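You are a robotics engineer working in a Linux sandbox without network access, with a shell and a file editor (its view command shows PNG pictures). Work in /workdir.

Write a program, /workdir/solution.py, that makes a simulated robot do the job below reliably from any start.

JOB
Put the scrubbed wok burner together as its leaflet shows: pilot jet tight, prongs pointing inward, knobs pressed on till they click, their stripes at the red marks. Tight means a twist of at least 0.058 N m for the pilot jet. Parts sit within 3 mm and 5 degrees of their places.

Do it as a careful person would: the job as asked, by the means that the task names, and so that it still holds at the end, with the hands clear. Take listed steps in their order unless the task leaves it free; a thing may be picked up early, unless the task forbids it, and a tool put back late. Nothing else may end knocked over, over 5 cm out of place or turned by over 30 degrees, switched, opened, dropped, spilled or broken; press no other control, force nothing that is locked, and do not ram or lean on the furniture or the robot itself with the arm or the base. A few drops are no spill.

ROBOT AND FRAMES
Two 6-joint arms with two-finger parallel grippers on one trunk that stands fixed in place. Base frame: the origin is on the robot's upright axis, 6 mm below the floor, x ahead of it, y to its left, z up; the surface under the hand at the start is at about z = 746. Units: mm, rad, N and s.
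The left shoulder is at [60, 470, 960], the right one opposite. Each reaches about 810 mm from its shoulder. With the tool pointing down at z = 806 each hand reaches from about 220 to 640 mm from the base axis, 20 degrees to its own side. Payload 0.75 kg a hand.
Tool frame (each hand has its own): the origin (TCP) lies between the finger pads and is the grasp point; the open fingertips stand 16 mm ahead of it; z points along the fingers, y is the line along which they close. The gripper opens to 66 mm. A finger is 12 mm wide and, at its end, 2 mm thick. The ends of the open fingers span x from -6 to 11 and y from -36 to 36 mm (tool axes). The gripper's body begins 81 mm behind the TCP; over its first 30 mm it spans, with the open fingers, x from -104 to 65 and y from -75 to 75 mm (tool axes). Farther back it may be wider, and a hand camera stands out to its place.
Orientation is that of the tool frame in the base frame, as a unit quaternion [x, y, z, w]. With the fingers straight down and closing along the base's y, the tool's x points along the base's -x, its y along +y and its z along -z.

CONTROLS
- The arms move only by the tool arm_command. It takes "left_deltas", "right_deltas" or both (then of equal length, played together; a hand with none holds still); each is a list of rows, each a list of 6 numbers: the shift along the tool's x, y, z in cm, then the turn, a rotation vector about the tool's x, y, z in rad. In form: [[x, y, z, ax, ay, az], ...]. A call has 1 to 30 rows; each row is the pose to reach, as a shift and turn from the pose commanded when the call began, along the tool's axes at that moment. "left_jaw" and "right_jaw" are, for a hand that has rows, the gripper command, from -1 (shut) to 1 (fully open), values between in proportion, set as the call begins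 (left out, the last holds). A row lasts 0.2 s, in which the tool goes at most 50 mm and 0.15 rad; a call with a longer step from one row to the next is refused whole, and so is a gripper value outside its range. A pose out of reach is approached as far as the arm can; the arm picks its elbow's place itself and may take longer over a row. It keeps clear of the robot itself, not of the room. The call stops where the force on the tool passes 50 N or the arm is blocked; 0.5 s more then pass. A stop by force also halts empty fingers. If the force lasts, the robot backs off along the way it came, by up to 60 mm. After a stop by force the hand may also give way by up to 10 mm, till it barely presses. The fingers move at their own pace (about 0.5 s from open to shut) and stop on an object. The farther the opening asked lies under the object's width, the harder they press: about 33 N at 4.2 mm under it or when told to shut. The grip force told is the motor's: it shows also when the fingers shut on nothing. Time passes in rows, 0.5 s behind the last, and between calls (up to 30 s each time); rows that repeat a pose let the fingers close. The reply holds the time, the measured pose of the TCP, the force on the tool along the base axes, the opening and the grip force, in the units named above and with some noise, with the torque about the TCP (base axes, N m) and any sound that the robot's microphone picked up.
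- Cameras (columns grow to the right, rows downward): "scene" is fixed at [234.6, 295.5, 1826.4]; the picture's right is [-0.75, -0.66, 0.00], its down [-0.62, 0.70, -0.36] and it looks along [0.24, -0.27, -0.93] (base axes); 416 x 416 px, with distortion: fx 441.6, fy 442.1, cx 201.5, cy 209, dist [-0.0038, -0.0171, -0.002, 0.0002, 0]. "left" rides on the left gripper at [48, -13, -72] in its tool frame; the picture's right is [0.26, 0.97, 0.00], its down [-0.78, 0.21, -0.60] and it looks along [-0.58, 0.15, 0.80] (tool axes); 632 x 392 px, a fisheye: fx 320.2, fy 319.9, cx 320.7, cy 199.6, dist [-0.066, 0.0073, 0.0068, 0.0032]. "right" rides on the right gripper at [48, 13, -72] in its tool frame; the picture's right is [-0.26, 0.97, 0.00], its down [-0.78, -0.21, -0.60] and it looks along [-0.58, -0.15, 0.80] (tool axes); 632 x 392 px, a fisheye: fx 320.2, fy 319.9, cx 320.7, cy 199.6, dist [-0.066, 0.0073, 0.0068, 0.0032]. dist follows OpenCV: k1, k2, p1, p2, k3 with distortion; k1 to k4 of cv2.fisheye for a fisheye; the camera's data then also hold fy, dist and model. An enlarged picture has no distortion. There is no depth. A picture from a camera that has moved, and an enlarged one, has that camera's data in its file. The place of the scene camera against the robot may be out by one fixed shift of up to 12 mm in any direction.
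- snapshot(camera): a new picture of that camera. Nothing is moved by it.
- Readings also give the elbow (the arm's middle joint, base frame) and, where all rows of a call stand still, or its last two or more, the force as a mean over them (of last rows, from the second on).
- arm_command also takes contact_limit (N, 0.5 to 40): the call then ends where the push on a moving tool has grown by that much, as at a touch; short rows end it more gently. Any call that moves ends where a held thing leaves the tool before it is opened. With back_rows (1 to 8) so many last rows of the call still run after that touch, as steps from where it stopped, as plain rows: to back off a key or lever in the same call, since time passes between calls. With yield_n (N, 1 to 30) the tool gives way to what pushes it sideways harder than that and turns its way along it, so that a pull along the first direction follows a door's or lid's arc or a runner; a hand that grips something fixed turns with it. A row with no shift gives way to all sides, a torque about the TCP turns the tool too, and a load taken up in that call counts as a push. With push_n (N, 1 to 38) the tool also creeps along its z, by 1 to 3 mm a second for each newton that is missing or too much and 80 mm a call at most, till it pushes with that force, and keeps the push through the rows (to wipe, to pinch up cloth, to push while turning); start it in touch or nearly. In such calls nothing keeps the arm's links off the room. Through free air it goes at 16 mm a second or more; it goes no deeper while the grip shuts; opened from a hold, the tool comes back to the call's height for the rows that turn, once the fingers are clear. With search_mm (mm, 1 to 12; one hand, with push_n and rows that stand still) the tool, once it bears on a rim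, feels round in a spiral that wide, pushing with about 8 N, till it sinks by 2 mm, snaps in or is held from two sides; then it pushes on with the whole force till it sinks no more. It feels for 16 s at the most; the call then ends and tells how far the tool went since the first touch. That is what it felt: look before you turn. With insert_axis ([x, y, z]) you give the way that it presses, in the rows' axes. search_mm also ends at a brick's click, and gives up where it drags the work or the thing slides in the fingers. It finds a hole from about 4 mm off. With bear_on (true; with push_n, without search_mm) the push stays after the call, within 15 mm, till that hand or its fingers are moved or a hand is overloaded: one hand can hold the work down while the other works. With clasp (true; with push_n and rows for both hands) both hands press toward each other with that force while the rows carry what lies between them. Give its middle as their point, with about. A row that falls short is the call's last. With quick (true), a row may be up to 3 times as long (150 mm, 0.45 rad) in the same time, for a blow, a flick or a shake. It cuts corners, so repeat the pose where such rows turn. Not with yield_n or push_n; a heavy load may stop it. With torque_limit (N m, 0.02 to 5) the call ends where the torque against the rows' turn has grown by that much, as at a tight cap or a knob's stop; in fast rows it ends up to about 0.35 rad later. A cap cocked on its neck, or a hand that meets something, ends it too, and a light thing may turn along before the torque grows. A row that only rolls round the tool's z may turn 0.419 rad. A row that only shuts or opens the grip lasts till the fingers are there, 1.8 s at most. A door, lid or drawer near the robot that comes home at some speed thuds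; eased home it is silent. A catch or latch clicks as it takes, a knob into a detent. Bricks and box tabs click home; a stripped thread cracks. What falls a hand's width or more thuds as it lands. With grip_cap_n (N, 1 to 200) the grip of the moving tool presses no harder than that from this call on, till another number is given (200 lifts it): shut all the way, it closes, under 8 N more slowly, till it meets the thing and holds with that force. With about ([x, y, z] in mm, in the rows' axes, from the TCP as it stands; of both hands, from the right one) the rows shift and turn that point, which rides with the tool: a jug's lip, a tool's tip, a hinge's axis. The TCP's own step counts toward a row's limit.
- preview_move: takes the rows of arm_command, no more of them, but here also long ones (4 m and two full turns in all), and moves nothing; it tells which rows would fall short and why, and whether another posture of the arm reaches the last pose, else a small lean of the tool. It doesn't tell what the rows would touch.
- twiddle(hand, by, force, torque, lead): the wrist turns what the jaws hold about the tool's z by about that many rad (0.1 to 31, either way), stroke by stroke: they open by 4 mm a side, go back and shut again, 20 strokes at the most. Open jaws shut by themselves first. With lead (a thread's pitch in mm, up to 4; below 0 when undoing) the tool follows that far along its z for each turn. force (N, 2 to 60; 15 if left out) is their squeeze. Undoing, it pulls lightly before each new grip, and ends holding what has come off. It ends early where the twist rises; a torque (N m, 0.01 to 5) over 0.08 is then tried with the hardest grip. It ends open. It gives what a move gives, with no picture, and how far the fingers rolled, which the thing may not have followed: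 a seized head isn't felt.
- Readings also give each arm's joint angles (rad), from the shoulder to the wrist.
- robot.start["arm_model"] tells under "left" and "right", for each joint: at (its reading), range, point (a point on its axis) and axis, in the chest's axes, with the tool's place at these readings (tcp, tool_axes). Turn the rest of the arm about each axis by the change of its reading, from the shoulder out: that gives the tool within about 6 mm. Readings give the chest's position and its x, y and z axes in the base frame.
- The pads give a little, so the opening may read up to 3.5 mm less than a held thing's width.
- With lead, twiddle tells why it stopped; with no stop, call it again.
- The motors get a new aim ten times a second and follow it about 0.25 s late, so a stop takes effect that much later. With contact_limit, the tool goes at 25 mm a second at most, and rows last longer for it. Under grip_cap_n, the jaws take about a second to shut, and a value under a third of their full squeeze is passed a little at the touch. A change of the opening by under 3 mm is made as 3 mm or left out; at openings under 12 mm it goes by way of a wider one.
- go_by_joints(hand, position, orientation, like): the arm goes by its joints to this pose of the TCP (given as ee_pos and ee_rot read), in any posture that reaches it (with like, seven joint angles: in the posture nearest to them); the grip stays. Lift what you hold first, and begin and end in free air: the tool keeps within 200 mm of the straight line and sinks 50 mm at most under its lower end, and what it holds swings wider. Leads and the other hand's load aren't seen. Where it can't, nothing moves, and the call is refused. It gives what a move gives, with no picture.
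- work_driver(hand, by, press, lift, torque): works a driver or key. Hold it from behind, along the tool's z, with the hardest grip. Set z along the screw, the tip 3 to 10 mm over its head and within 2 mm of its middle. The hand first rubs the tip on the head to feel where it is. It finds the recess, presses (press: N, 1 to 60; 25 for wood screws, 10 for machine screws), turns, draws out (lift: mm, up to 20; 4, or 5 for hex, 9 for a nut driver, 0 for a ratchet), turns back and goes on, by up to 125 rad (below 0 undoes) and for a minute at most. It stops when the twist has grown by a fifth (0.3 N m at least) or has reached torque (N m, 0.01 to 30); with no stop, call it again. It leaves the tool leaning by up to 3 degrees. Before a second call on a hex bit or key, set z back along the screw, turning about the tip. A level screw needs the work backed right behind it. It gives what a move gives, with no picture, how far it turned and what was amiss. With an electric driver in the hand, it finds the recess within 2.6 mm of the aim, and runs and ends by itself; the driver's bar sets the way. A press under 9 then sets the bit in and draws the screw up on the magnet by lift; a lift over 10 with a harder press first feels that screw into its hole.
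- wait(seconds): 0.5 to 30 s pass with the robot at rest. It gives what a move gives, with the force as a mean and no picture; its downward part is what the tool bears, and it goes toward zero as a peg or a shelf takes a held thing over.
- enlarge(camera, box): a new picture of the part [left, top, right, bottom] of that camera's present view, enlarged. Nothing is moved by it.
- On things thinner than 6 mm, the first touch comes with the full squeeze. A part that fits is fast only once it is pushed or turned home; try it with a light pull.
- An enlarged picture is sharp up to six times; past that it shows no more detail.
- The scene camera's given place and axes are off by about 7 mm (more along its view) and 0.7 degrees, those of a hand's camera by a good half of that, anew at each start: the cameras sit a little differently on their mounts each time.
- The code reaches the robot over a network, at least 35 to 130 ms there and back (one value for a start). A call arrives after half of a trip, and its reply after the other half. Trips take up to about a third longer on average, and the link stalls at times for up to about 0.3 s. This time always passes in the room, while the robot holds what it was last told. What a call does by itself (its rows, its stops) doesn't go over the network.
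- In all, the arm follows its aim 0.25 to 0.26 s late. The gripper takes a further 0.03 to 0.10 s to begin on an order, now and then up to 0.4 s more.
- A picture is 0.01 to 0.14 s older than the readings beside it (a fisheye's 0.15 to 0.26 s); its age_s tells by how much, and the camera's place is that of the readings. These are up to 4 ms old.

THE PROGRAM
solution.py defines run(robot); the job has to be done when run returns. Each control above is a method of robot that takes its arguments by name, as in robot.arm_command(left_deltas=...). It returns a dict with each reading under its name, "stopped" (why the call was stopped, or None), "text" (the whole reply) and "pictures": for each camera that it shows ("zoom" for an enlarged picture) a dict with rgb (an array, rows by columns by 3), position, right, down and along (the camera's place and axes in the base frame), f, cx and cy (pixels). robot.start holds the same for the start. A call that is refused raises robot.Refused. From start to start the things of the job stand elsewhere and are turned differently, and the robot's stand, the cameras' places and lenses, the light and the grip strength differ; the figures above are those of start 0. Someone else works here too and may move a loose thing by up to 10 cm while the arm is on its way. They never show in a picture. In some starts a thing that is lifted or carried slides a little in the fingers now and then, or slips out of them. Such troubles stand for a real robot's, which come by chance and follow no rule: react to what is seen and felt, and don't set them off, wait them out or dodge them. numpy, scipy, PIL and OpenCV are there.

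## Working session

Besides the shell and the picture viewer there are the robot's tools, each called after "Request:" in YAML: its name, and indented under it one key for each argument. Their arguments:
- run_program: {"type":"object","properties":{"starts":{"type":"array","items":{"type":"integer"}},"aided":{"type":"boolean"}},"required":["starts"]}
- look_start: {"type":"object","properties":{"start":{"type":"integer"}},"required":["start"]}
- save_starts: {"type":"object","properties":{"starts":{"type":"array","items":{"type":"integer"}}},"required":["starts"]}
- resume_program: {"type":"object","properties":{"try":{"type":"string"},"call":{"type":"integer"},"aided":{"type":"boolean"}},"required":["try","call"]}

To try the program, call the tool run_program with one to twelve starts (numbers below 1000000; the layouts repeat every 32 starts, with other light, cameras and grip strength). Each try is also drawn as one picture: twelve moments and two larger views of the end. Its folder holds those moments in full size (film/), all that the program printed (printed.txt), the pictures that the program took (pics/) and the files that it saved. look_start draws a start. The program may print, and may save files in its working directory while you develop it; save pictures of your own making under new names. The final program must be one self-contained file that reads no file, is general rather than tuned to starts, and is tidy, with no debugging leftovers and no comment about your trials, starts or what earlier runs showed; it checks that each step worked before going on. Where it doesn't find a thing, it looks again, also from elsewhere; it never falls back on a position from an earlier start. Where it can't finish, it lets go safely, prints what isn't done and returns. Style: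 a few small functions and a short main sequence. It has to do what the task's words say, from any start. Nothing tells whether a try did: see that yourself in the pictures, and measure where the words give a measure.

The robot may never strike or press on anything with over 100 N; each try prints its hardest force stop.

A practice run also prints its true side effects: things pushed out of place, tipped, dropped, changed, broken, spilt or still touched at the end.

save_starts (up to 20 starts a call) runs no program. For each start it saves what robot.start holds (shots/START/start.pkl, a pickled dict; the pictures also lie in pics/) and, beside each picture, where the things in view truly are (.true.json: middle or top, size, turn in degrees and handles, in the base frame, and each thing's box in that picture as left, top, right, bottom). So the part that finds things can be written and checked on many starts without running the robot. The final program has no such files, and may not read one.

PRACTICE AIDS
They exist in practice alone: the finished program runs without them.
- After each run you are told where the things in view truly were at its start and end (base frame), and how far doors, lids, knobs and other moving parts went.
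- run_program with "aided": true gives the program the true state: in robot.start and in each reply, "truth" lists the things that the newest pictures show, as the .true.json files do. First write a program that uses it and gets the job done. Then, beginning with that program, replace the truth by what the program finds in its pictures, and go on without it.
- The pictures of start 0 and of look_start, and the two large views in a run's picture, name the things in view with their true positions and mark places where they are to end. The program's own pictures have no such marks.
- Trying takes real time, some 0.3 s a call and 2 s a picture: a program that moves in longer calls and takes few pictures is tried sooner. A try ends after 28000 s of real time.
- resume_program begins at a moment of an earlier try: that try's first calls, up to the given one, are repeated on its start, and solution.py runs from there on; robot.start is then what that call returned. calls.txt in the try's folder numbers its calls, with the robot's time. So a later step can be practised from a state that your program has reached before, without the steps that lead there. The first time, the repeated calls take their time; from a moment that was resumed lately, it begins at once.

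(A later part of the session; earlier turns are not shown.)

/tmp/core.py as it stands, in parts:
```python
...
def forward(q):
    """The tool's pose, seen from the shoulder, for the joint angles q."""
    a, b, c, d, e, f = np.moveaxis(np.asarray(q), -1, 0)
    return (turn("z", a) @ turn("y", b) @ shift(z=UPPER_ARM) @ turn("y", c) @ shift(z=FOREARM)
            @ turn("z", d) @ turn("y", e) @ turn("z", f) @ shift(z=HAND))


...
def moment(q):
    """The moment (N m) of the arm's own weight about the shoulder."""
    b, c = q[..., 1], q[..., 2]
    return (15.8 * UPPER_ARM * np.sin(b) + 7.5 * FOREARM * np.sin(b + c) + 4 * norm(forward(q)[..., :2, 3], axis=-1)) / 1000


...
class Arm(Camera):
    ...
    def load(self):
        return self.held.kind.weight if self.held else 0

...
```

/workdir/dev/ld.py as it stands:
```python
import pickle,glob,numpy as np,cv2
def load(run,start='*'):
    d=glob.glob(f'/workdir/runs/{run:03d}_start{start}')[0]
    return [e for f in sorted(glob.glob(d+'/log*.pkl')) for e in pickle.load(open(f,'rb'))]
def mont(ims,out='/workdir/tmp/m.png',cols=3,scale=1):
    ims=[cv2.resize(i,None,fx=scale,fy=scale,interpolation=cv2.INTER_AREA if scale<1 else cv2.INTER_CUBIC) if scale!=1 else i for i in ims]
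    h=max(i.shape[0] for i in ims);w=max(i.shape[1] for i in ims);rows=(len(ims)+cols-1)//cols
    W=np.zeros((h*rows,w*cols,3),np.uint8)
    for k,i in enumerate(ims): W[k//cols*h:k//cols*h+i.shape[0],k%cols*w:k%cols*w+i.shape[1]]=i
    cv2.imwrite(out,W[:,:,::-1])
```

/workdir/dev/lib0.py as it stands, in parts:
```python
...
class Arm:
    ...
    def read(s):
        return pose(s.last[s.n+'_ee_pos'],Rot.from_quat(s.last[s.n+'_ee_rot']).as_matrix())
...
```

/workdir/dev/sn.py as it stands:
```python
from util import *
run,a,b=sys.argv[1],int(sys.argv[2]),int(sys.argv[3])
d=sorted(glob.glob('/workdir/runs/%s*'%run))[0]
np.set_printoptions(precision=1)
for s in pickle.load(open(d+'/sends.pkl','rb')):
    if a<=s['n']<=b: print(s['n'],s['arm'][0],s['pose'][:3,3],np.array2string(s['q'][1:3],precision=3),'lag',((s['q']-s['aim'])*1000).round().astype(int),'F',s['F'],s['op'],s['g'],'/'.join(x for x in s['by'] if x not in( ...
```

Request:
run_program:
  starts: [0,1,4,5,10,13,16,19,21,22]
  aided: true

```text
start 0: the program ran to its end; ended at 375 s after 266 calls; force stops 0; side effects: none; picture: runs/033_start0/film.png
truly, at the start (base frame, mm): inner burner middle [555.0, -95.0, 778.0], turned -130.0 degrees; flame crown middle [686.0, -102.0, 769.0], turned 67.0 degrees; burner ring middle [756.0, -280.0, 774.0], turned 89.0 degrees; flame ring middle [587.0, -191.0, 766.0], turned -84.0 degrees; wind guard middle [638.0, 335.0, 781.0], turned -84.0 degrees; wok prong middle [440.0, 399.0, 799.0], turned -84.0 degrees; wok prong middle [446.0, 348.0, 799.0], turned -84.0 degrees; wok prong middle [451.0, 296.0, 799.0], turned -84.0 degrees; wok prong middle [457.0, 244.0, 799.0], turned -84.0 degrees; pilot jet middle [398.0, -81.0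, 753.0], turned -167.0 degrees; gas knob middle [414.0, -138.0, 761.0], turned -106.0 degrees; gas knob middle [469.0, -302.0, 773.0], turned 139.0 degrees; wok burner body middle [586.0, 78.0, 789.0], turned -84.0 degrees; burner board middle [593.0, 79.0, 759.0], turned -84.0 degrees
truly, at the end (base frame, mm): inner burner middle [555.0, -95.0, 778.0], turned -130.0 degrees; flame crown middle [686.0, -102.0, 769.0], turned 67.0 degrees; burner ring middle [463.0, -392.0, 762.0], turned 89.0 degrees; flame ring middle [587.0, -191.0, 766.0], turned -84.0 degrees; wind guard middle [638.0, 335.0, 781.0], turned -84.0 degrees; wok prong middle [440.0, 399.0, 799.0], turned -84.0 degrees; wok prong middle [446.0, 348.0, 799.0], turned -84.0 degrees; wok prong middle [451.0, 296.0, 799.0], turned -84.0 degrees; wok prong middle [457.0, 244.0, 799.0], turned -84.0 degrees; pilot jet middle [398.0, -81.0, 753.0], turned -167.0 degrees; gas knob middle [414.0, -138.0, 761.0], turned -106.0 degrees; gas knob middle [469.0, -302.0, 773.0], turned 139.0 degrees; staff t-shirt middle [485.0, 603.0, 789.0], its own corners (two of the hem, then the upper outer ends) [[392.0, 584.0, 750.0], [493.0, 623.0, 747.0], [419.0, 465.0, 757.0], [409.0, 655.0, 747.0]], the middle of its top edge [598.0, 582.0, 750.0], 12% lying open; folded staff t-shirt middle [286.0, 835.0, 755.0], turned -85.0 degrees
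real 527 s {'go_by_joints': 2, 'arm_command': 375, 'enlarge': 30, 'snapshot': 38}

start 1: the program ran to its end; ended at 351 s after 253 calls; force stops 0; side effects: none; picture: runs/033_start1/film.png
truly, at the start (base frame, mm): inner burner middle [506.0, -155.0, 777.0], turned -92.0 degrees; flame crown middle [651.0, -164.0, 769.0], turned 26.0 degrees; burner ring middle [656.0, -299.0, 774.0], turned 84.0 degrees; flame ring middle [512.0, -280.0, 765.0], turned -92.0 degrees; wind guard middle [586.0, 264.0, 780.0], turned 170.0 degrees; wok prong middle [448.0, 347.0, 798.0], turned -92.0 degrees; wok prong middle [446.0, 295.0, 798.0], turned -92.0 degrees; wok prong middle [445.0, 243.0, 798.0], turned -92.0 degrees; wok prong middle [443.0, 191.0, 798.0], turned -92.0 degrees; pilot jet middle [396.0, -173.0, 765.0], turned 48.0 degrees; gas knob middle [405.0, -238.0, 772.0], turned -106.0 degrees; gas knob middle [342.0, -279.0, 760.0], turned 120.0 degrees; wok burner body middle [548.0, 9.0, 789.0], turned -92.0 degrees; burner board middle [555.0, 9.0, 758.0], turned -92.0 degrees
truly, at the end (base frame, mm): inner burner middle [506.0, -155.0, 777.0], turned -92.0 degrees; flame crown middle [651.0, -164.0, 769.0], turned 26.0 degrees; burner ring middle [559.0, -400.0, 769.0], turned 103.0 degrees; flame ring middle [510.0, -279.0, 765.0], turned -92.0 degrees; wind guard middle [586.0, 264.0, 780.0], turned 170.0 degrees; wok prong middle [448.0, 347.0, 798.0], turned -92.0 degrees; wok prong middle [446.0, 295.0, 798.0], turned -92.0 degrees; wok prong middle [445.0, 243.0, 798.0], turned -92.0 degrees; wok prong middle [443.0, 191.0, 798.0], turned -92.0 degrees; pilot jet middle [394.0, -171.0, 764.0], turned 133.0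 degrees; gas knob middle [405.0, -238.0, 772.0], turned -106.0 degrees; gas knob middle [342.0, -279.0, 760.0], turned 120.0 degrees; staff t-shirt middle [520.0, 542.0, 789.0], its own corners (two of the hem, then the upper outer ends) [[425.0, 536.0, 750.0], [531.0, 561.0, 747.0], [436.0, 416.0, 757.0], [452.0, 604.0, 746.0]], the middle of its top edge [630.0, 507.0, 750.0], 12% lying open; wok burner body middle [548.0, 9.0, 789.0], turned -92.0 degrees; burner board middle [555.0, 9.0, 758.0], turned -92.0 degrees
real 539 s {'go_by_joints': 3, 'arm_command': 382, 'enlarge': 30, 'snapshot': 39}

start 4: the program ran to its end; ended at 373 s after 246 calls; force stops 0; side effects: none; picture: runs/033_start4/film.png
truly, at the start (base frame, mm): inner burner middle [494.0, -130.0, 765.0], turned -92.0 degrees; flame crown middle [605.0, -127.0, 756.0], turned 160.0 degrees; burner ring middle [715.0, -322.0, 758.0], turned -139.0 degrees; flame ring middle [500.0, -255.0, 753.0], turned -92.0 degrees; wind guard middle [563.0, 264.0, 768.0], turned 92.0 degrees; wok prong middle [438.0, 372.0, 786.0], turned -92.0 degrees; wok prong middle [436.0, 320.0, 786.0], turned -92.0 degrees; wok prong middle [434.0, 268.0, 786.0], turned -92.0 degrees; wok prong middle [432.0, 216.0, 786.0], turned -92.0 degrees; pilot jet middle [349.0, -160.0, 740.0], turned 85.0 degrees; gas knob middle [402.0, -197.0, 760.0], turned -92.0 degrees; gas knob middle [353.0, -261.0, 755.0], turned -104.0 degrees; wok burner body middle [537.0, 34.0, 776.0], turned -92.0 degrees; burner board middle [544.0, 34.0, 746.0], turned -92.0 degrees
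truly, at the end (base frame, mm): inner burner middle [494.0, -130.0, 765.0], turned -92.0 degrees; flame crown middle [605.0, -127.0, 756.0], turned 160.0 degrees; burner ring middle [491.0, -443.0, 749.0], turned -140.0 degrees; flame ring middle [500.0, -255.0, 753.0], turned -92.0 degrees; wind guard middle [563.0, 264.0, 768.0], turned 92.0 degrees; wok prong middle [438.0, 372.0, 786.0], turned -92.0 degrees; wok prong middle [436.0, 320.0, 786.0], turned -92.0 degrees; wok prong middle [434.0, 268.0, 786.0], turned -92.0 degrees; wok prong middle [432.0, 216.0, 786.0], turned -92.0 degrees; pilot jet middle [349.0, -160.0, 740.0], turned 85.0 degrees; gas knob middle [402.0, -197.0, 760.0], turned -92.0 degrees; gas knob middle [353.0, -261.0, 755.0], turned -104.0 degrees; wok burner body middle [537.0, 34.0, 776.0], turned -92.0 degrees; burner board middle [544.0, 34.0, 746.0], turned -92.0 degrees
real 508 s {'go_by_joints': 3, 'arm_command': 337, 'enlarge': 40, 'snapshot': 37}

start 5: the program ran to its end; ended at 392 s after 277 calls; force stops 0; side effects: none; picture: runs/033_start5/film.png
truly, at the start (base frame, mm): inner burner middle [461.0, -169.0, 765.0], turned 94.0 degrees; flame crown middle [620.0, -133.0, 757.0], turned 2.0 degrees; burner ring middle [692.0, -296.0, 762.0], turned 34.0 degrees; flame ring middle [506.0, -262.0, 753.0], turned -88.0 degrees; wind guard middle [566.0, 290.0, 768.0], turned -45.0 degrees; wok prong middle [407.0, 360.0, 786.0], turned -88.0 degrees; wok prong middle [408.0, 308.0, 786.0], turned -88.0 degrees; wok prong middle [410.0, 257.0, 786.0], turned -88.0 degrees; wok prong middle [411.0, 205.0, 786.0], turned -88.0 degrees; pilot jet middle [313.0, -37.0, 741.0], turned 169.0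 degrees; gas knob middle [316.0, -232.0, 748.0], turned 66.0 degrees; gas knob middle [380.0, -271.0, 760.0], turned -71.0 degrees; wok burner body middle [526.0, 29.0, 777.0], turned -88.0 degrees; burner board middle [533.0, 29.0, 746.0], turned -88.0 degrees
truly, at the end (base frame, mm): inner burner middle [461.0, -169.0, 765.0], turned 94.0 degrees; flame crown middle [620.0, -133.0, 757.0], turned 2.0 degrees; burner ring middle [497.0, -425.0, 750.0], turned 47.0 degrees; flame ring middle [506.0, -262.0, 753.0], turned -88.0 degrees; wind guard middle [566.0, 290.0, 768.0], turned -45.0 degrees; wok prong middle [407.0, 360.0, 786.0], turned -88.0 degrees; wok prong middle [408.0, 309.0, 786.0], turned -88.0 degrees; wok prong middle [410.0, 257.0, 786.0], turned -88.0 degrees; wok prong middle [411.0, 205.0, 786.0], turned -88.0 degrees; pilot jet middle [313.0, -37.0, 741.0], turned 169.0 degrees; gas knob middle [316.0, -232.0, 748.0], turned 66.0 degrees; gas knob middle [380.0, -271.0, 760.0], turned -71.0 degrees; folded staff t-shirt middle [294.0, 813.0, 763.0], turned -87.0 degrees; folded staff t-shirt middle [289.0, 807.0, 743.0], turned -90.0 degrees; staff t-shirt middle [468.0, 560.0, 777.0], its own corners (two of the hem, then the upper outer ends) [[374.0, 548.0, 738.0], [478.0, 579.0, 735.0], [391.0, 428.0, 745.0], [397.0, 618.0, 734.0]], the middle of its top edge [580.0, 530.0, 738.0], 12% lying open
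real 547 s {'go_by_joints': 5, 'arm_command': 394, 'enlarge': 37, 'snapshot': 39}

start 10: the program ran to its end; ended at 330 s after 235 calls; force stops 0; side effects: none; picture: runs/033_start10/film.png
truly, at the start (base frame, mm): inner burner middle [480.0, -112.0, 764.0], turned -89.0 degrees; flame crown middle [540.0, -132.0, 756.0], turned 176.0 degrees; burner ring middle [690.0, -277.0, 760.0], turned 110.0 degrees; flame ring middle [501.0, -245.0, 752.0], turned 76.0 degrees; wind guard middle [653.0, 321.0, 767.0], turned -95.0 degrees; wok prong middle [472.0, 423.0, 785.0], turned -95.0 degrees; wok prong middle [467.0, 371.0, 785.0], turned -95.0 degrees; wok prong middle [463.0, 319.0, 785.0], turned -95.0 degrees; wok prong middle [458.0, 268.0, 785.0], turned -95.0 degrees; pilot jet middle [402.0, -109.0, 752.0], turned 165.0 degrees; gas knob middle [313.0, -151.0, 747.0], turned -75.0 degrees; gas knob middle [411.0, -187.0, 759.0], turned 91.0 degrees; wok burner body middle [552.0, 79.0, 776.0], turned -95.0 degrees; burner board middle [559.0, 79.0, 745.0], turned -95.0 degrees
truly, at the end (base frame, mm): inner burner middle [480.0, -112.0, 764.0], turned -89.0 degrees; flame crown middle [540.0, -132.0, 756.0], turned 176.0 degrees; burner ring middle [469.0, -423.0, 749.0], turned 105.0 degrees; flame ring middle [501.0, -245.0, 752.0], turned 76.0 degrees; wind guard middle [653.0, 321.0, 767.0], turned -95.0 degrees; wok prong middle [472.0, 423.0, 785.0], turned -95.0 degrees; wok prong middle [467.0, 371.0, 785.0], turned -95.0 degrees; wok prong middle [463.0, 319.0, 785.0], turned -95.0 degrees; wok prong middle [458.0, 268.0, 785.0], turned -95.0 degrees; pilot jet middle [401.0, -106.0, 751.0], turned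 112.0 degrees; gas knob middle [313.0, -151.0, 747.0], turned -75.0 degrees; gas knob middle [411.0, -187.0, 759.0], turned 91.0 degrees; staff t-shirt middle [556.0, 614.0, 776.0], its own corners (two of the hem, then the upper outer ends) [[461.0, 613.0, 737.0], [568.0, 632.0, 734.0], [464.0, 492.0, 744.0], [492.0, 679.0, 733.0]], the middle of its top edge [663.0, 571.0, 737.0], 12% lying open
real 450 s {'go_by_joints': 4, 'arm_command': 301, 'enlarge': 31, 'snapshot': 36}

start 13: the program ran to its end; ended at 376 s after 251 calls; force stops 0; side effects: none; picture: runs/033_start13/film.png
truly, at the start (base frame, mm): inner burner middle [563.0, -151.0, 776.0], turned 80.0 degrees; flame crown middle [685.0, -154.0, 768.0], turned 46.0 degrees; burner ring middle [743.0, -306.0, 773.0], turned 99.0 degrees; flame ring middle [581.0, -264.0, 764.0], turned -87.0 degrees; wind guard middle [632.0, 301.0, 779.0], turned 106.0 degrees; wok prong middle [467.0, 356.0, 797.0], turned -87.0 degrees; wok prong middle [470.0, 304.0, 797.0], turned -87.0 degrees; wok prong middle [472.0, 252.0, 797.0], turned -87.0 degrees; wok prong middle [475.0, 200.0, 797.0], turned -87.0 degrees; pilot jet middle [406.0, -171.0, 751.0], turned 7.0 degrees; gas knob middle [478.0, -214.0, 771.0], turned -87.0 degrees; gas knob middle [413.0, -292.0, 763.0], turned 97.0 degrees; wok burner body middle [594.0, 27.0, 788.0], turned -87.0 degrees; burner board middle [601.0, 27.0, 757.0], turned -87.0 degrees
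truly, at the end (base frame, mm): inner burner middle [563.0, -151.0, 776.0], turned 80.0 degrees; flame crown middle [685.0, -154.0, 768.0], turned 46.0 degrees; burner ring middle [468.0, -427.0, 761.0], turned 108.0 degrees; flame ring middle [581.0, -264.0, 764.0], turned -87.0 degrees; wind guard middle [632.0, 301.0, 779.0], turned 106.0 degrees; wok prong middle [467.0, 356.0, 797.0], turned -87.0 degrees; wok prong middle [470.0, 304.0, 797.0], turned -87.0 degrees; wok prong middle [472.0, 252.0, 797.0], turned -87.0 degrees; wok prong middle [475.0, 200.0, 797.0], turned -87.0 degrees; pilot jet middle [406.0, -171.0, 751.0], turned 7.0 degrees; gas knob middle [478.0, -214.0, 771.0], turned -87.0 degrees; gas knob middle [413.0, -292.0, 763.0], turned 97.0 degrees; staff t-shirt middle [523.0, 557.0, 788.0], its own corners (two of the hem, then the upper outer ends) [[430.0, 543.0, 749.0], [533.0, 576.0, 746.0], [450.0, 423.0, 756.0], [451.0, 613.0, 745.0]], the middle of its top edge [636.0, 530.0, 749.0], 12% lying open; wok burner body middle [594.0, 27.0, 788.0], turned -87.0 degrees; burner board middle [601.0, 27.0, 757.0], turned -87.0 degrees
real 512 s {'go_by_joints': 4, 'arm_command': 342, 'enlarge': 34, 'snapshot': 40}

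start 16: the program ran to its end; ended at 365 s after 258 calls; force stops 0; side effects: none; picture: runs/033_start16/film.png
truly, at the start (base frame, mm): inner burner middle [494.0, -168.0, 773.0], turned -164.0 degrees; flame crown middle [587.0, -161.0, 764.0], turned 97.0 degrees; burner ring middle [705.0, -319.0, 769.0], turned 147.0 degrees; flame ring middle [533.0, -275.0, 761.0], turned -90.0 degrees; wind guard middle [596.0, 267.0, 776.0], turned -180.0 degrees; wok prong middle [456.0, 351.0, 794.0], turned -90.0 degrees; wok prong middle [456.0, 299.0, 794.0], turned -90.0 degrees; wok prong middle [455.0, 247.0, 794.0], turned -90.0 degrees; wok prong middle [455.0, 195.0, 794.0], turned -90.0 degrees; pilot jet middle [367.0, -190.0, 748.0], turned 24.0 degrees; gas knob middle [338.0, -288.0, 756.0], turned 165.0 degrees; gas knob middle [416.0, -335.0, 768.0], turned 93.0 degrees; wok burner body middle [563.0, 15.0, 784.0], turned -90.0 degrees; burner board middle [571.0, 15.0, 754.0], turned -90.0 degrees
truly, at the end (base frame, mm): inner burner middle [494.0, -168.0, 773.0], turned -164.0 degrees; flame crown middle [587.0, -161.0, 764.0], turned 97.0 degrees; burner ring middle [502.0, -408.0, 757.0], turned 95.0 degrees; flame ring middle [533.0, -275.0, 761.0], turned -90.0 degrees; wind guard middle [596.0, 267.0, 776.0], turned -180.0 degrees; wok prong middle [456.0, 351.0, 794.0], turned -90.0 degrees; wok prong middle [456.0, 299.0, 794.0], turned -90.0 degrees; wok prong middle [455.0, 247.0, 794.0], turned -90.0 degrees; wok prong middle [455.0, 195.0, 794.0], turned -90.0 degrees; pilot jet middle [367.0, -190.0, 748.0], turned 24.0 degrees; gas knob middle [338.0, -288.0, 756.0], turned 165.0 degrees; gas knob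 middle [416.0, -335.0, 768.0], turned 93.0 degrees; folded staff t-shirt middle [359.0, 808.0, 770.0], turned -89.0 degrees; folded staff t-shirt middle [354.0, 802.0, 751.0], turned -92.0 degrees
real 516 s {'go_by_joints': 5, 'arm_command': 363, 'enlarge': 30, 'snapshot': 38}

start 19: the program ran to its end; ended at 359 s after 249 calls; force stops 0; side effects: none; picture: runs/033_start19/film.png
truly, at the start (base frame, mm): inner burner middle [502.0, -146.0, 770.0], turned -94.0 degrees; flame crown middle [657.0, -207.0, 762.0], turned -14.0 degrees; burner ring middle [647.0, -329.0, 767.0], turned 26.0 degrees; flame ring middle [503.0, -271.0, 758.0], turned -94.0 degrees; wind guard middle [647.0, 260.0, 773.0], turned -94.0 degrees; wok prong middle [464.0, 358.0, 791.0], turned -94.0 degrees; wok prong middle [460.0, 306.0, 791.0], turned -94.0 degrees; wok prong middle [457.0, 254.0, 791.0], turned -94.0 degrees; wok prong middle [453.0, 202.0, 791.0], turned -94.0 degrees; pilot jet middle [321.0, -85.0, 746.0], turned -84.0 degrees; gas knob middle [333.0, -220.0, 753.0], turned -157.0 degrees; gas knob middle [313.0, -284.0, 753.0], turned 34.0 degrees; wok burner body middle [551.0, 16.0, 782.0], turned -94.0 degrees; burner board middle [558.0, 16.0, 751.0], turned -94.0 degrees
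truly, at the end (base frame, mm): inner burner middle [502.0, -146.0, 770.0], turned -94.0 degrees; flame crown middle [657.0, -207.0, 762.0], turned -14.0 degrees; burner ring middle [550.0, -387.0, 762.0], turned 0.0 degrees; flame ring middle [503.0, -271.0, 758.0], turned -94.0 degrees; wind guard middle [647.0, 260.0, 773.0], turned -94.0 degrees; wok prong middle [464.0, 358.0, 791.0], turned -94.0 degrees; wok prong middle [460.0, 306.0, 791.0], turned -94.0 degrees; wok prong middle [457.0, 254.0, 791.0], turned -94.0 degrees; wok prong middle [453.0, 202.0, 791.0], turned -94.0 degrees; pilot jet middle [321.0, -85.0, 746.0], turned -84.0 degrees; gas knob middle [333.0, -220.0, 753.0], turned -157.0 degrees; gas knob middle [313.0, -284.0, 753.0], turned 34.0 degrees; staff t-shirt middle [544.0, 550.0, 782.0], its own corners (two of the hem, then the upper outer ends) [[449.0, 548.0, 743.0], [556.0, 569.0, 740.0], [455.0, 427.0, 750.0], [479.0, 615.0, 739.0]], the middle of its top edge [652.0, 510.0, 743.0], 12% lying open; wok burner body middle [551.0, 16.0, 782.0], turned -94.0 degrees; burner board middle [558.0, 16.0, 751.0], turned -94.0 degrees; folded staff t-shirt middle [395.0, 820.0, 768.0], turned -93.0 degrees
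real 507 s {'go_by_joints': 4, 'arm_command': 363, 'enlarge': 33, 'snapshot': 37}

start 21: the program ran to its end; ended at 306 s after 220 calls; force stops 0; side effects: none; picture: runs/033_start21/film.png
truly, at the start (base frame, mm): inner burner middle [504.0, -183.0, 773.0], turned -90.0 degrees; flame crown middle [653.0, -188.0, 765.0], turned -17.0 degrees; burner ring middle [658.0, -379.0, 770.0], turned 0.0 degrees; flame ring middle [534.0, -285.0, 761.0], turned 1.0 degrees; wind guard middle [595.0, 235.0, 776.0], turned 0.0 degrees; wok prong middle [432.0, 317.0, 794.0], turned -90.0 degrees; wok prong middle [432.0, 265.0, 794.0], turned -90.0 degrees; wok prong middle [432.0, 213.0, 794.0], turned -90.0 degrees; wok prong middle [432.0, 161.0, 794.0], turned -90.0 degrees; pilot jet middle [400.0, -186.0, 761.0], turned -52.0 degrees; gas knob middle [340.0, -250.0, 756.0], turned -65.0 degrees; gas knob middle [344.0, -330.0, 756.0], turned -82.0 degrees; wok burner body middle [542.0, -18.0, 785.0], turned -90.0 degrees; burner board middle [549.0, -18.0, 754.0], turned -90.0 degrees
truly, at the end (base frame, mm): inner burner middle [504.0, -183.0, 773.0], turned -90.0 degrees; flame crown middle [653.0, -188.0, 765.0], turned -17.0 degrees; burner ring middle [417.0, -449.0, 758.0], turned -21.0 degrees; flame ring middle [534.0, -285.0, 761.0], turned 1.0 degrees; wind guard middle [595.0, 235.0, 776.0], turned 0.0 degrees; wok prong middle [432.0, 317.0, 794.0], turned -90.0 degrees; wok prong middle [432.0, 265.0, 794.0], turned -90.0 degrees; wok prong middle [432.0, 213.0, 794.0], turned -90.0 degrees; wok prong middle [432.0, 161.0, 794.0], turned -90.0 degrees; pilot jet middle [398.0, -189.0, 760.0], turned -137.0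 degrees; gas knob middle [340.0, -250.0, 756.0], turned -65.0 degrees; gas knob middle [344.0, -330.0, 756.0], turned -82.0 degrees; folded staff t-shirt middle [333.0, 773.0, 770.0], turned -89.0 degrees; folded staff t-shirt middle [327.0, 767.0, 751.0], turned -92.0 degrees; wok burner body middle [542.0, -18.0, 785.0], turned -90.0 degrees; burner board middle [549.0, -18.0, 754.0], turned -90.0 degrees
real 434 s {'go_by_joints': 4, 'arm_command': 290, 'enlarge': 35, 'snapshot': 31}

start 22: the program ran to its end; ended at 351 s after 252 calls; force stops 0; side effects: none; picture: runs/033_start22/film.png
truly, at the start (base frame, mm): inner burner middle [510.0, -140.0, 766.0], turned -39.0 degrees; flame crown middle [582.0, -142.0, 757.0], turned 39.0 degrees; burner ring middle [691.0, -325.0, 761.0], turned -74.0 degrees; flame ring middle [531.0, -254.0, 754.0], turned -84.0 degrees; wind guard middle [582.0, 294.0, 769.0], turned -84.0 degrees; wok prong middle [385.0, 359.0, 787.0], turned -84.0 degrees; wok prong middle [390.0, 308.0, 787.0], turned -84.0 degrees; wok prong middle [395.0, 256.0, 787.0], turned -84.0 degrees; wok prong middle [401.0, 204.0, 787.0], turned -84.0 degrees; pilot jet middle [412.0, -170.0, 753.0], turned -154.0 degrees; gas knob middle [330.0, -195.0, 749.0], turned -31.0 degrees; gas knob middle [415.0, -360.0, 756.0], turned -56.0 degrees; wok burner body middle [528.0, 37.0, 777.0], turned -84.0 degrees; burner board middle [536.0, 38.0, 747.0], turned -84.0 degrees
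truly, at the end (base frame, mm): inner burner middle [510.0, -140.0, 766.0], turned -39.0 degrees; flame crown middle [582.0, -142.0, 757.0], turned 39.0 degrees; burner ring middle [490.0, -441.0, 750.0], turned -89.0 degrees; flame ring middle [531.0, -254.0, 754.0], turned -84.0 degrees; wind guard middle [582.0, 294.0, 769.0], turned -84.0 degrees; wok prong middle [385.0, 359.0, 787.0], turned -84.0 degrees; wok prong middle [390.0, 308.0, 787.0], turned -84.0 degrees; wok prong middle [395.0, 256.0, 787.0], turned -84.0 degrees; wok prong middle [401.0, 204.0, 787.0], turned -84.0 degrees; pilot jet middle [413.0, -172.0, 753.0], turned -76.0 degrees; gas knob middle [330.0, -195.0, 749.0], turned -31.0 degrees; gas knob middle [415.0, -360.0, 756.0], turned -56.0 degrees; folded staff t-shirt middle [238.0, 802.0, 763.0], turned -83.0 degrees; folded staff t-shirt middle [233.0, 796.0, 744.0], turned -86.0 degrees; staff t-shirt middle [431.0, 563.0, 778.0], its own corners (two of the hem, then the upper outer ends) [[338.0, 544.0, 738.0], [439.0, 583.0, 736.0], [364.0, 426.0, 746.0], [355.0, 615.0, 735.0]], the middle of its top edge [544.0, 542.0, 739.0], 12% lying open
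real 483 s {'go_by_joints': 3, 'arm_command': 332, 'enlarge': 34, 'snapshot': 36}
```

```bash
cd /workdir; cat > /tmp/a.py <<'E'
import glob,re
R={}
for d in sorted(glob.glob('/workdir/runs/033*')):
    for blk in open(d+'/log.txt').read().split('VARIANT ')[1:]:
        v=blk.split('\n')[0];H=re.findall(r'op (\S+) slant (\S+) droop (\S+) tipz (\S+)',blk);M=re.findall(r'MISHAP (.*)',blk)
        if not H and not M: continue
        s='>'.join('%s/%d/%.0f'%(h[1],abs(int(h[2])),float(h[3])) for h in (H[:1]+H[1:][-1:]))
        if M: s+='!'+('slip' if 'left the' in blk else 'block' if 'blocked' in blk else M[0][4:18])
        R.setdefault(v,[]).append(d.split('start')[1]+':'+s)
for v in sorted(R): print(v,'|',' '.join(R[v]))
E
python /tmp/a.py
```

```text
25 19 | 0:25/0/20>25/0/20 1:25/1/20>24/0/20 10:25/1/18>25/1/18 13:25/0/19>24/0/19 16:24/1/18>24/1/18 19:16/4/21>16/4/21 21:24/2/17>24/2/17 22:25/0/19>25/0/19 4:15/4/16>15/4/17 5:22/3/18>22/3/18
35 15 | 0:33/2/22>33/2/22 1:34/0/23>33/0/23 10:33/1/22>33/1/22 13:25/2/22!block 16:34/1/22>34/1/22 19:30/1/21>30/1/21 21:!fingers do not 22:!burner ring is 4:!fingers do not 5:21/7/20>21/7/20
35 18 | 0:34/0/22>34/0/22 1:22/1/22>22/1/22 10:16/3/20>13/5/22 13:35/1/22>35/1/22 16:!block 19:24/0/23!slip 21:!burner ring is 22:!slip 4:26/2/22>26/2/22 5:20/4/22>20/4/23
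35 21 | 0:20/2/19>21/2/20 1:22/2/24>22/2/24 10:!slip 13:23/3/22>23/3/23 16:17/5/24>17/5/24 19:25/3/20>24/3/20 21:36/3/23!block 22:35/0/24>35/0/23 4:25/2/24>25/2/24 5:!block
35 None | 0:35/3/30>35/4/30 1:33/4/32>33/5/32 10:36/19/32!slip 13:36/7/32>36/8/32 16:39/20/31!slip 19:34/22/30!slip 21:38/18/30>38/19/31 22:36/0/30>36/0/30 4:36/19/34!slip 5:35/21/31!slip
50 16 | 0:!fingers do not 1:!fingers do not 10:!fingers do not 13:!fingers do not 16:!fingers do not 19:!fingers do not 21:!fingers do not 22:!fingers do not 4:!fingers do not 5:!fingers do not
50 19 | 0:!fingers do not 1:!fingers do not 10:!fingers do not 13:!fingers do not 16:38/4/26>38/4/26 19:!fingers do not 21:!fingers do not 22:51/2/26>51/2/26 4:!fingers do not 5:42/2/25>42/2/26
```

```bash
cd /workdir
for s in 13 16 21 5 10 19 22; do echo "== $s"; n=$(grep -m1 MISHAP runs/033_start$s/log.txt | sed -E 's/\[([0-9]+)\].*/\1/'); grep -m1 '!!' runs/033_start$s/log.txt | cut -c1-70; (cd dev; python sn.py 033_start$s $((n-5)) $n | cut -c1-125); done
```

```text
== 13
[84] !! stopped in row 3 (right hand): the arm was blocked; the comman
80 r [-133.7 -409.   -13.6] [0.692 1.797] lag [  8 113   5  -5  -6   3] F [12.9, 0.0, -16.9] 21.8 33.3 pick/lift
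81 r [-152.3 -416.7  -13.1] [0.658 1.866] lag [  6 117   2  -9  -5  10] F [12.3, -0.7, -17.1] 21.6 32.5 pick/lift
85 r [-152.8 -417.7  -12.2] [0.654 1.871] lag [ 1 26 15 -4 -1 10] F [-1.6, 0.0, -1.5] 21.6 33.0 _run_code/<module>
== 16
[80] !! stopped in row 4 (right hand): the arm was blocked; the comman
76 r [ -31.1 -375.8   -9.6] [0.858 1.478] lag [  3 111   5   5   2   4] F [15.8, 1.3, -13.1] 21.0 32.9 pick/lift
77 r [ -49.8 -384.4  -10.1] [0.815 1.569] lag [  3 112   8   7  -4   7] F [15.1, 0.9, -13.5] 20.8 33.0 pick/lift
78 r [ -68.3 -393.6  -11.4] [0.778 1.646] lag [  3 117   2  -8  -1  25] F [14.6, 0.2, -15.4] 20.3 32.9 pick/lift
79 r [ -87.5 -403.1  -13.3] [0.743 1.73 ] lag [ -1 122   7   4  -7  14] F [15.3, -0.8, -17.2] 20.3 33.1 pick/lift
81 r [-105.  -410.8  -15. ] [0.715 1.795] lag [ 0 26 12 -8 -1  7] F [-1.3, 0.7, -2.6] 20.3 32.7 pick/lift
== 21
[85] !! stopped in row 3 (right hand): the arm was blocked; the comman
81 r [-108.6 -393.4  -11.4] [0.787 1.646] lag [ -4 122  -1   6  -5   2] F [14.3, 6.2, -16.1] 21.0 31.5 pick/lift
82 r [-129.6 -397.2  -11.5] [0.748 1.731] lag [ -4 125   0   7  -2   3] F [14.4, 7.0, -18.5] 21.0 31.3 pick/lift
86 r [-129.6 -398.9  -11.3] [0.747 1.731] lag [ 0 25 12  9 -4 -2] F [-0.7, -0.3, -4.3] 21.0 30.6 _run_code/<module>
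== 5
[82] !! stopped in row 3 (right hand): the arm was blocked; the comman
78 r [ -19.8 -377.4   -9.9] [0.911 1.403] lag [ -1 116  -3   3  -2   9] F [16.2, 1.0, -12.8] 20.5 29.8 pick/lift
79 r [ -37.6 -385.6  -10.4] [0.873 1.483] lag [ -1 122 -11  -3  12  16] F [15.6, 1.5, -13.7] 20.2 29.5 pick/lift
80 r [ -57.1 -395.6  -12.1] [0.834 1.573] lag [ -4 125  -5   0   7  11] F [15.0, -0.2, -16.0] 20.5 29.9 pick/lift
81 r [ -77.3 -402.7  -13.6] [0.796 1.659] lag [  1 126   1  -1  -2   3] F [15.2, -0.1, -15.4] 20.5 30.3 pick/lift
83 r [ -91.6 -410.2  -13.7] [0.771 1.714] lag [ 0 28 11 -6 -3  2] F [-0.7, -0.1, -4.1] 20.5 29.8 pick/lift
== 10
[141] !! stopped in row 1 (right hand): the held thing left the tool; 
137 r [   3.7 -515.   -24.8] [1.248 0.761] lag [ 4  8  9 -5  3 -3] F [-1.5, -0.3, 0.4] 34.0 0.4 pick/lower/nudge
138 r [   3.3 -514.7  -25.3] [1.247 0.764] lag [ 5  2 15 -1 -8 -2] F [-3.0, 1.3, 1.4] 34.2 0.3 pick/ease
139 r [   2.9 -512.6  -24.5] [1.249 0.759] lag [ 9  4 10  1 -1 -3] F [-0.6, 1.3, 2.6] 22.3 32.7 pick/jaws
140 r [ -14.  -517.3   -5.8] [1.136 0.917] lag [-1 35 -1 -3  4  0] F [5.3, -0.5, -1.8] 22.7 0.0 pick/lift
142 r [ -18.1 -517.3   -4.5] [1.123 0.941] lag [ 0 31 11 -5 -2  0] F [-1.0, -0.5, -1.6] 0.0 25.0 pick/lift
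== 19
[79] !! stopped in row 6 (right hand): the held thing left the tool; t
75 r [   4.6 -384.2   -7.4] [1.003 1.17 ] lag [  4  57   5 -16  -3  22] F [6.4, -0.1, -9.0] 20.6 30.7 pick/lift
76 r [ -12.8 -395.    11.5] [0.915 1.272] lag [  0  55   7 -13  -8  21] F [5.7, -1.0, -9.7] 20.6 31.2 pick/lift
80 r [  12.8 -463.9   65.2] [0.802 1.274] lag [ 0 29 15 -9 -2  0] F [-0.6, 0.4, -1.6] 0.0 24.0 _run_code/<module>
== 22
[77] !! stopped in row 4 (right hand): the held thing left the tool; t
73 r [  47.3 -396.7   -7.1] [1.112 0.915] lag [  0  58   2  12  10 -10] F [6.1, 3.0, -7.4] 22.1 32.8 pick/lift
74 r [  27.5 -400.5   -7.1] [1.045 1.05 ] lag [ -2  58  -1  14  15 -12] F [7.1, 1.7, -8.1] 21.8 33.1 pick/lift
75 r [   7.3 -403.6   -7. ] [0.981 1.179] lag [ -2  54   4   9  11 -11] F [6.2, 2.1, -7.2] 21.8 33.4 pick/lift
76 r [ -11.9 -405.8   -7. ] [0.926 1.291] lag [ -2  54   2   8  10 -10] F [5.4, 1.4, -7.2] 21.8 33.1 pick/lift
78 r [ -24.6 -407.1   25.3] [0.815 1.383] lag [ 1 31 10  1  1  3] F [-0.9, -0.6, -1.9] 0.0 24.6 pick/lift
```

```bash
cd /workdir/dev && cat > s3.py <<'E'
from util import *
for d in sorted(glob.glob('/workdir/runs/%s*'%sys.argv[1])):
    S=pickle.load(open(d+'/sends.pkl','rb'));last={};R={}
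    for s in S:
        p=last.get(s['arm']);last[s['arm']]=s
        if p is None: continue
        dq=s['q'][1]-p['q'][1]
        if abs(dq)<.02: continue
        R.setdefault((s['arm'][0],'up' if dq<0 else 'dn',s['load']),[]).append((moment(s['q']),norm(forward(s['q'])[:2,3]),1000*(s['q']-s['aim'])[1],-1000*s['lead'][1]))
    print(d[-8:],' '.join('%s%s%g:%s'%(*k,np.percentile(np.array(v)[:,2]-np.array(v)[:,3],[10,50,90]).round().astype(int)) for k,v in sorted(R.items()) if k[2] in(0,5)))
E
python s3.py 033; python s3.py 032_start0; python sn.py 033_start13 70 81 | cut -c1-110;  python sn.py 033_start0 70 84 | cut -c1-110
```

```text
3_start0 ldn0:[-5 -4  2] lup0:[-3 -1  4] rdn0:[-3 -1  3] rdn5:[-6 -3  0] rup0:[-2  3  7] rup5:[ 3  7 21]
3_start1 ldn0:[-3 -1  2] lup0:[0 3 3] rdn0:[-7 -2  1] rdn5:[-6 -5 -3] rup0:[-4  0  3] rup5:[2 5 8]
_start10 ldn0:[-3 -2 -1] lup0:[-4  1  5] rdn0:[-6 -2  3] rdn5:[-7 -6 -4] rup0:[-3  3  3] rup5:[ 4 11 29]
_start13 ldn0:[-4 -1 -1] lup0:[2 3 6] rdn0:[-7 -2  2] rdn5:[-6 -4 -2] rup0:[0 3 5] rup5:[ 4 22 74]
_start16 ldn0:[-8 -6 -1] lup0:[-1  1  4] rdn0:[-4 -1  5] rdn5:[-8 -5  0] rup0:[0 3 6] rup5:[ 4 10 71]
_start19 ldn0:[1 1 7] lup0:[ 4  5 18] rdn0:[-6 -3  1] rdn5:[-2 -2 -2] rup0:[-1  1  3] rup5:[ 0 11 13]
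_start21 ldn0:[-4  0  4] lup0:[-4  1  2] rdn0:[-5 -1  1] rdn5:[-8 -4 -3] rup0:[-1  2  5] rup5:[ 5 23 84]
_start22 ldn0:[-1  0  1] lup0:[-2  0  4] rdn0:[-4 -2  2] rdn5:[-4 -3 -1] rup0:[-2 -1  3] rup5:[3 7 9]
3_start4 ldn0:[-4 -2  1] lup0:[-2 -1  2] rdn0:[-5 -1  4] rdn5:[-6 -2 -1] rup0:[-1  2  4] rup5:[ 3  8 24]
3_start5 ldn0:[-11  -8  -4] lup0:[-5 -1  2] rdn0:[-10  -3   6] rdn5:[-9 -5  1] rup0:[-3  2  5] rup5:[ 2 11 80]
2_start0 ldn0:[-6 -1 13] ldn5:[-2 -2 -2] lup0:[-1  4  6] lup5:[22 25 26] rdn0:[-10   0   3] rdn5:[-3 -3 -3] rup0:[-5  2  7] rup5:[ 0 14 26]
70 r [  56.8 -327.1  -12.1] [1.189 0.79 ] lag [ 5 76  4 -6  1 -6] F [13.9, 2.3, -6.9] 22.4 32.5 pick/lift
71 r [  38.  -335.4  -12.1] [1.116 0.939] lag [ 6 74  5 -7  2  4] F [11.7, 1.2, -7.7] 22.4 33.6 pick/lift
72 r [  19.8 -344.3  -12.1] [1.054 1.066] lag [ 4 73  4 -4  5  2] F [10.1, 1.8, -9.0] 22.4 33.0 pick/lift
73 r [   0.2 -353.   -11.8] [0.992 1.189] lag [  5  67  12 -10  -1  15] F [8.2, 1.3, -9.7] 22.2 32.8 pick/lift
74 r [ -19.8 -360.9  -11.5] [0.941 1.285] lag [ 5 97  5  0 -3  3] F [14.4, 1.2, -10.2] 22.0 33.3 pick/lift
75 r [ -38.5 -369.4  -11.7] [0.895 1.38 ] lag [  2 103   3   7   2   1] F [14.8, 1.9, -11.6] 22.0 33.2 pick/li
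76 r [ -57.6 -379.2  -11.4] [0.847 1.475] lag [  0 106   6  10  -1   5] F [14.4, 0.8, -11.6] 21.8 32.3 pick/li
77 r [ -77.3 -386.9  -13.1] [0.808 1.558] lag [  1 110   2  -8   3   4] F [14.1, -0.5, -14.2] 21.8 32.8 pick/l
78 r [ -96.3 -393.2  -13.3] [0.768 1.644] lag [  4 111   6   7   0 -19] F [13.2, 0.3, -13.6] 21.8 33.0 pick/li
79 r [-114.6 -401.1  -13.5] [0.73  1.722] lag [  5 113   5   4  -2  -9] F [12.8, -0.2, -15.6] 21.8 33.0 pick/l
80 r [-133.7 -409.   -13.6] [0.692 1.797] lag [  8 113   5  -5  -6   3] F [12.9, 0.0, -16.9] 21.8 33.3 pick/li
81 r [-152.3 -416.7  -13.1] [0.658 1.866] lag [  6 117   2  -9  -5  10] F [12.3, -0.7, -17.1] 21.6 32.5 pick/l
70 r [  89.  -411.4  -22.4] [1.317 0.552] lag [-4  8 -5 -1  7  8] F [-3.2, -0.5, 3.7] 34.1 0.3 pick/lower/nudg
71 r [  89.5 -411.3  -22.5] [1.317 0.554] lag [-4  4 -3  7 -3  5] F [1.5, 0.8, 7.9] 34.1 0.2 pick/lower/nudge
72 r [  89.4 -411.1  -22.9] [1.321 0.547] lag [ 0 12  9  3  6  0] F [-8.1, -1.6, 0.8] 34.0 0.0 pick/ease
73 r [  91.8 -414.   -21. ] [1.322 0.542] lag [-4 13  4 -1  1  3] F [-0.6, 0.7, 1.9] 22.6 32.9 pick/jaws
74 r [  71.  -416.3  -19.2] [1.217 0.744] lag [-4 74  3  9  3 -9] F [13.2, 3.6, -5.9] 21.6 33.1 pick/lift
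75 r [  51.3 -420.2  -19.8] [1.138 0.907] lag [-6 74  3  1  4 -1] F [12.5, 2.1, -7.3] 21.5 32.6 pick/lift
76 r [  30.6 -423.3  -20.4] [1.069 1.048] lag [-7 72  4 -4  8 -3] F [9.9, 2.6, -8.6] 21.5 33.2 pick/lift
77 r [  10.1 -422.3  -20.2] [1.007 1.174] lag [-3 70  5 -4  8 -6] F [8.3, 2.4, -9.5] 21.5 33.0 pick/lift
78 r [ -10.2 -424.4  -21. ] [0.952 1.287] lag [ -4  70   4   1  10 -12] F [8.3, 1.9, -9.7] 21.5 32.3 pick/lift
79 r [ -27.1 -423.8  -10.7] [0.883 1.39 ] lag [ -1  53   1   3  15 -13] F [5.6, 1.5, -6.9] 21.5 32.6 pick/lift
80 r [ -47.6 -426.3    7.9] [0.792 1.49 ] lag [ -2  52   5   1   9 -13] F [5.0, 1.6, -8.7] 21.5 33.1 pick/lift
83 r [ -37.9 -422.5   55.9] [0.705 1.492] lag [  4  47  11 -12  11  -2] F [3.6, 0.8, -7.6] 21.4 32.8 _run_code
```

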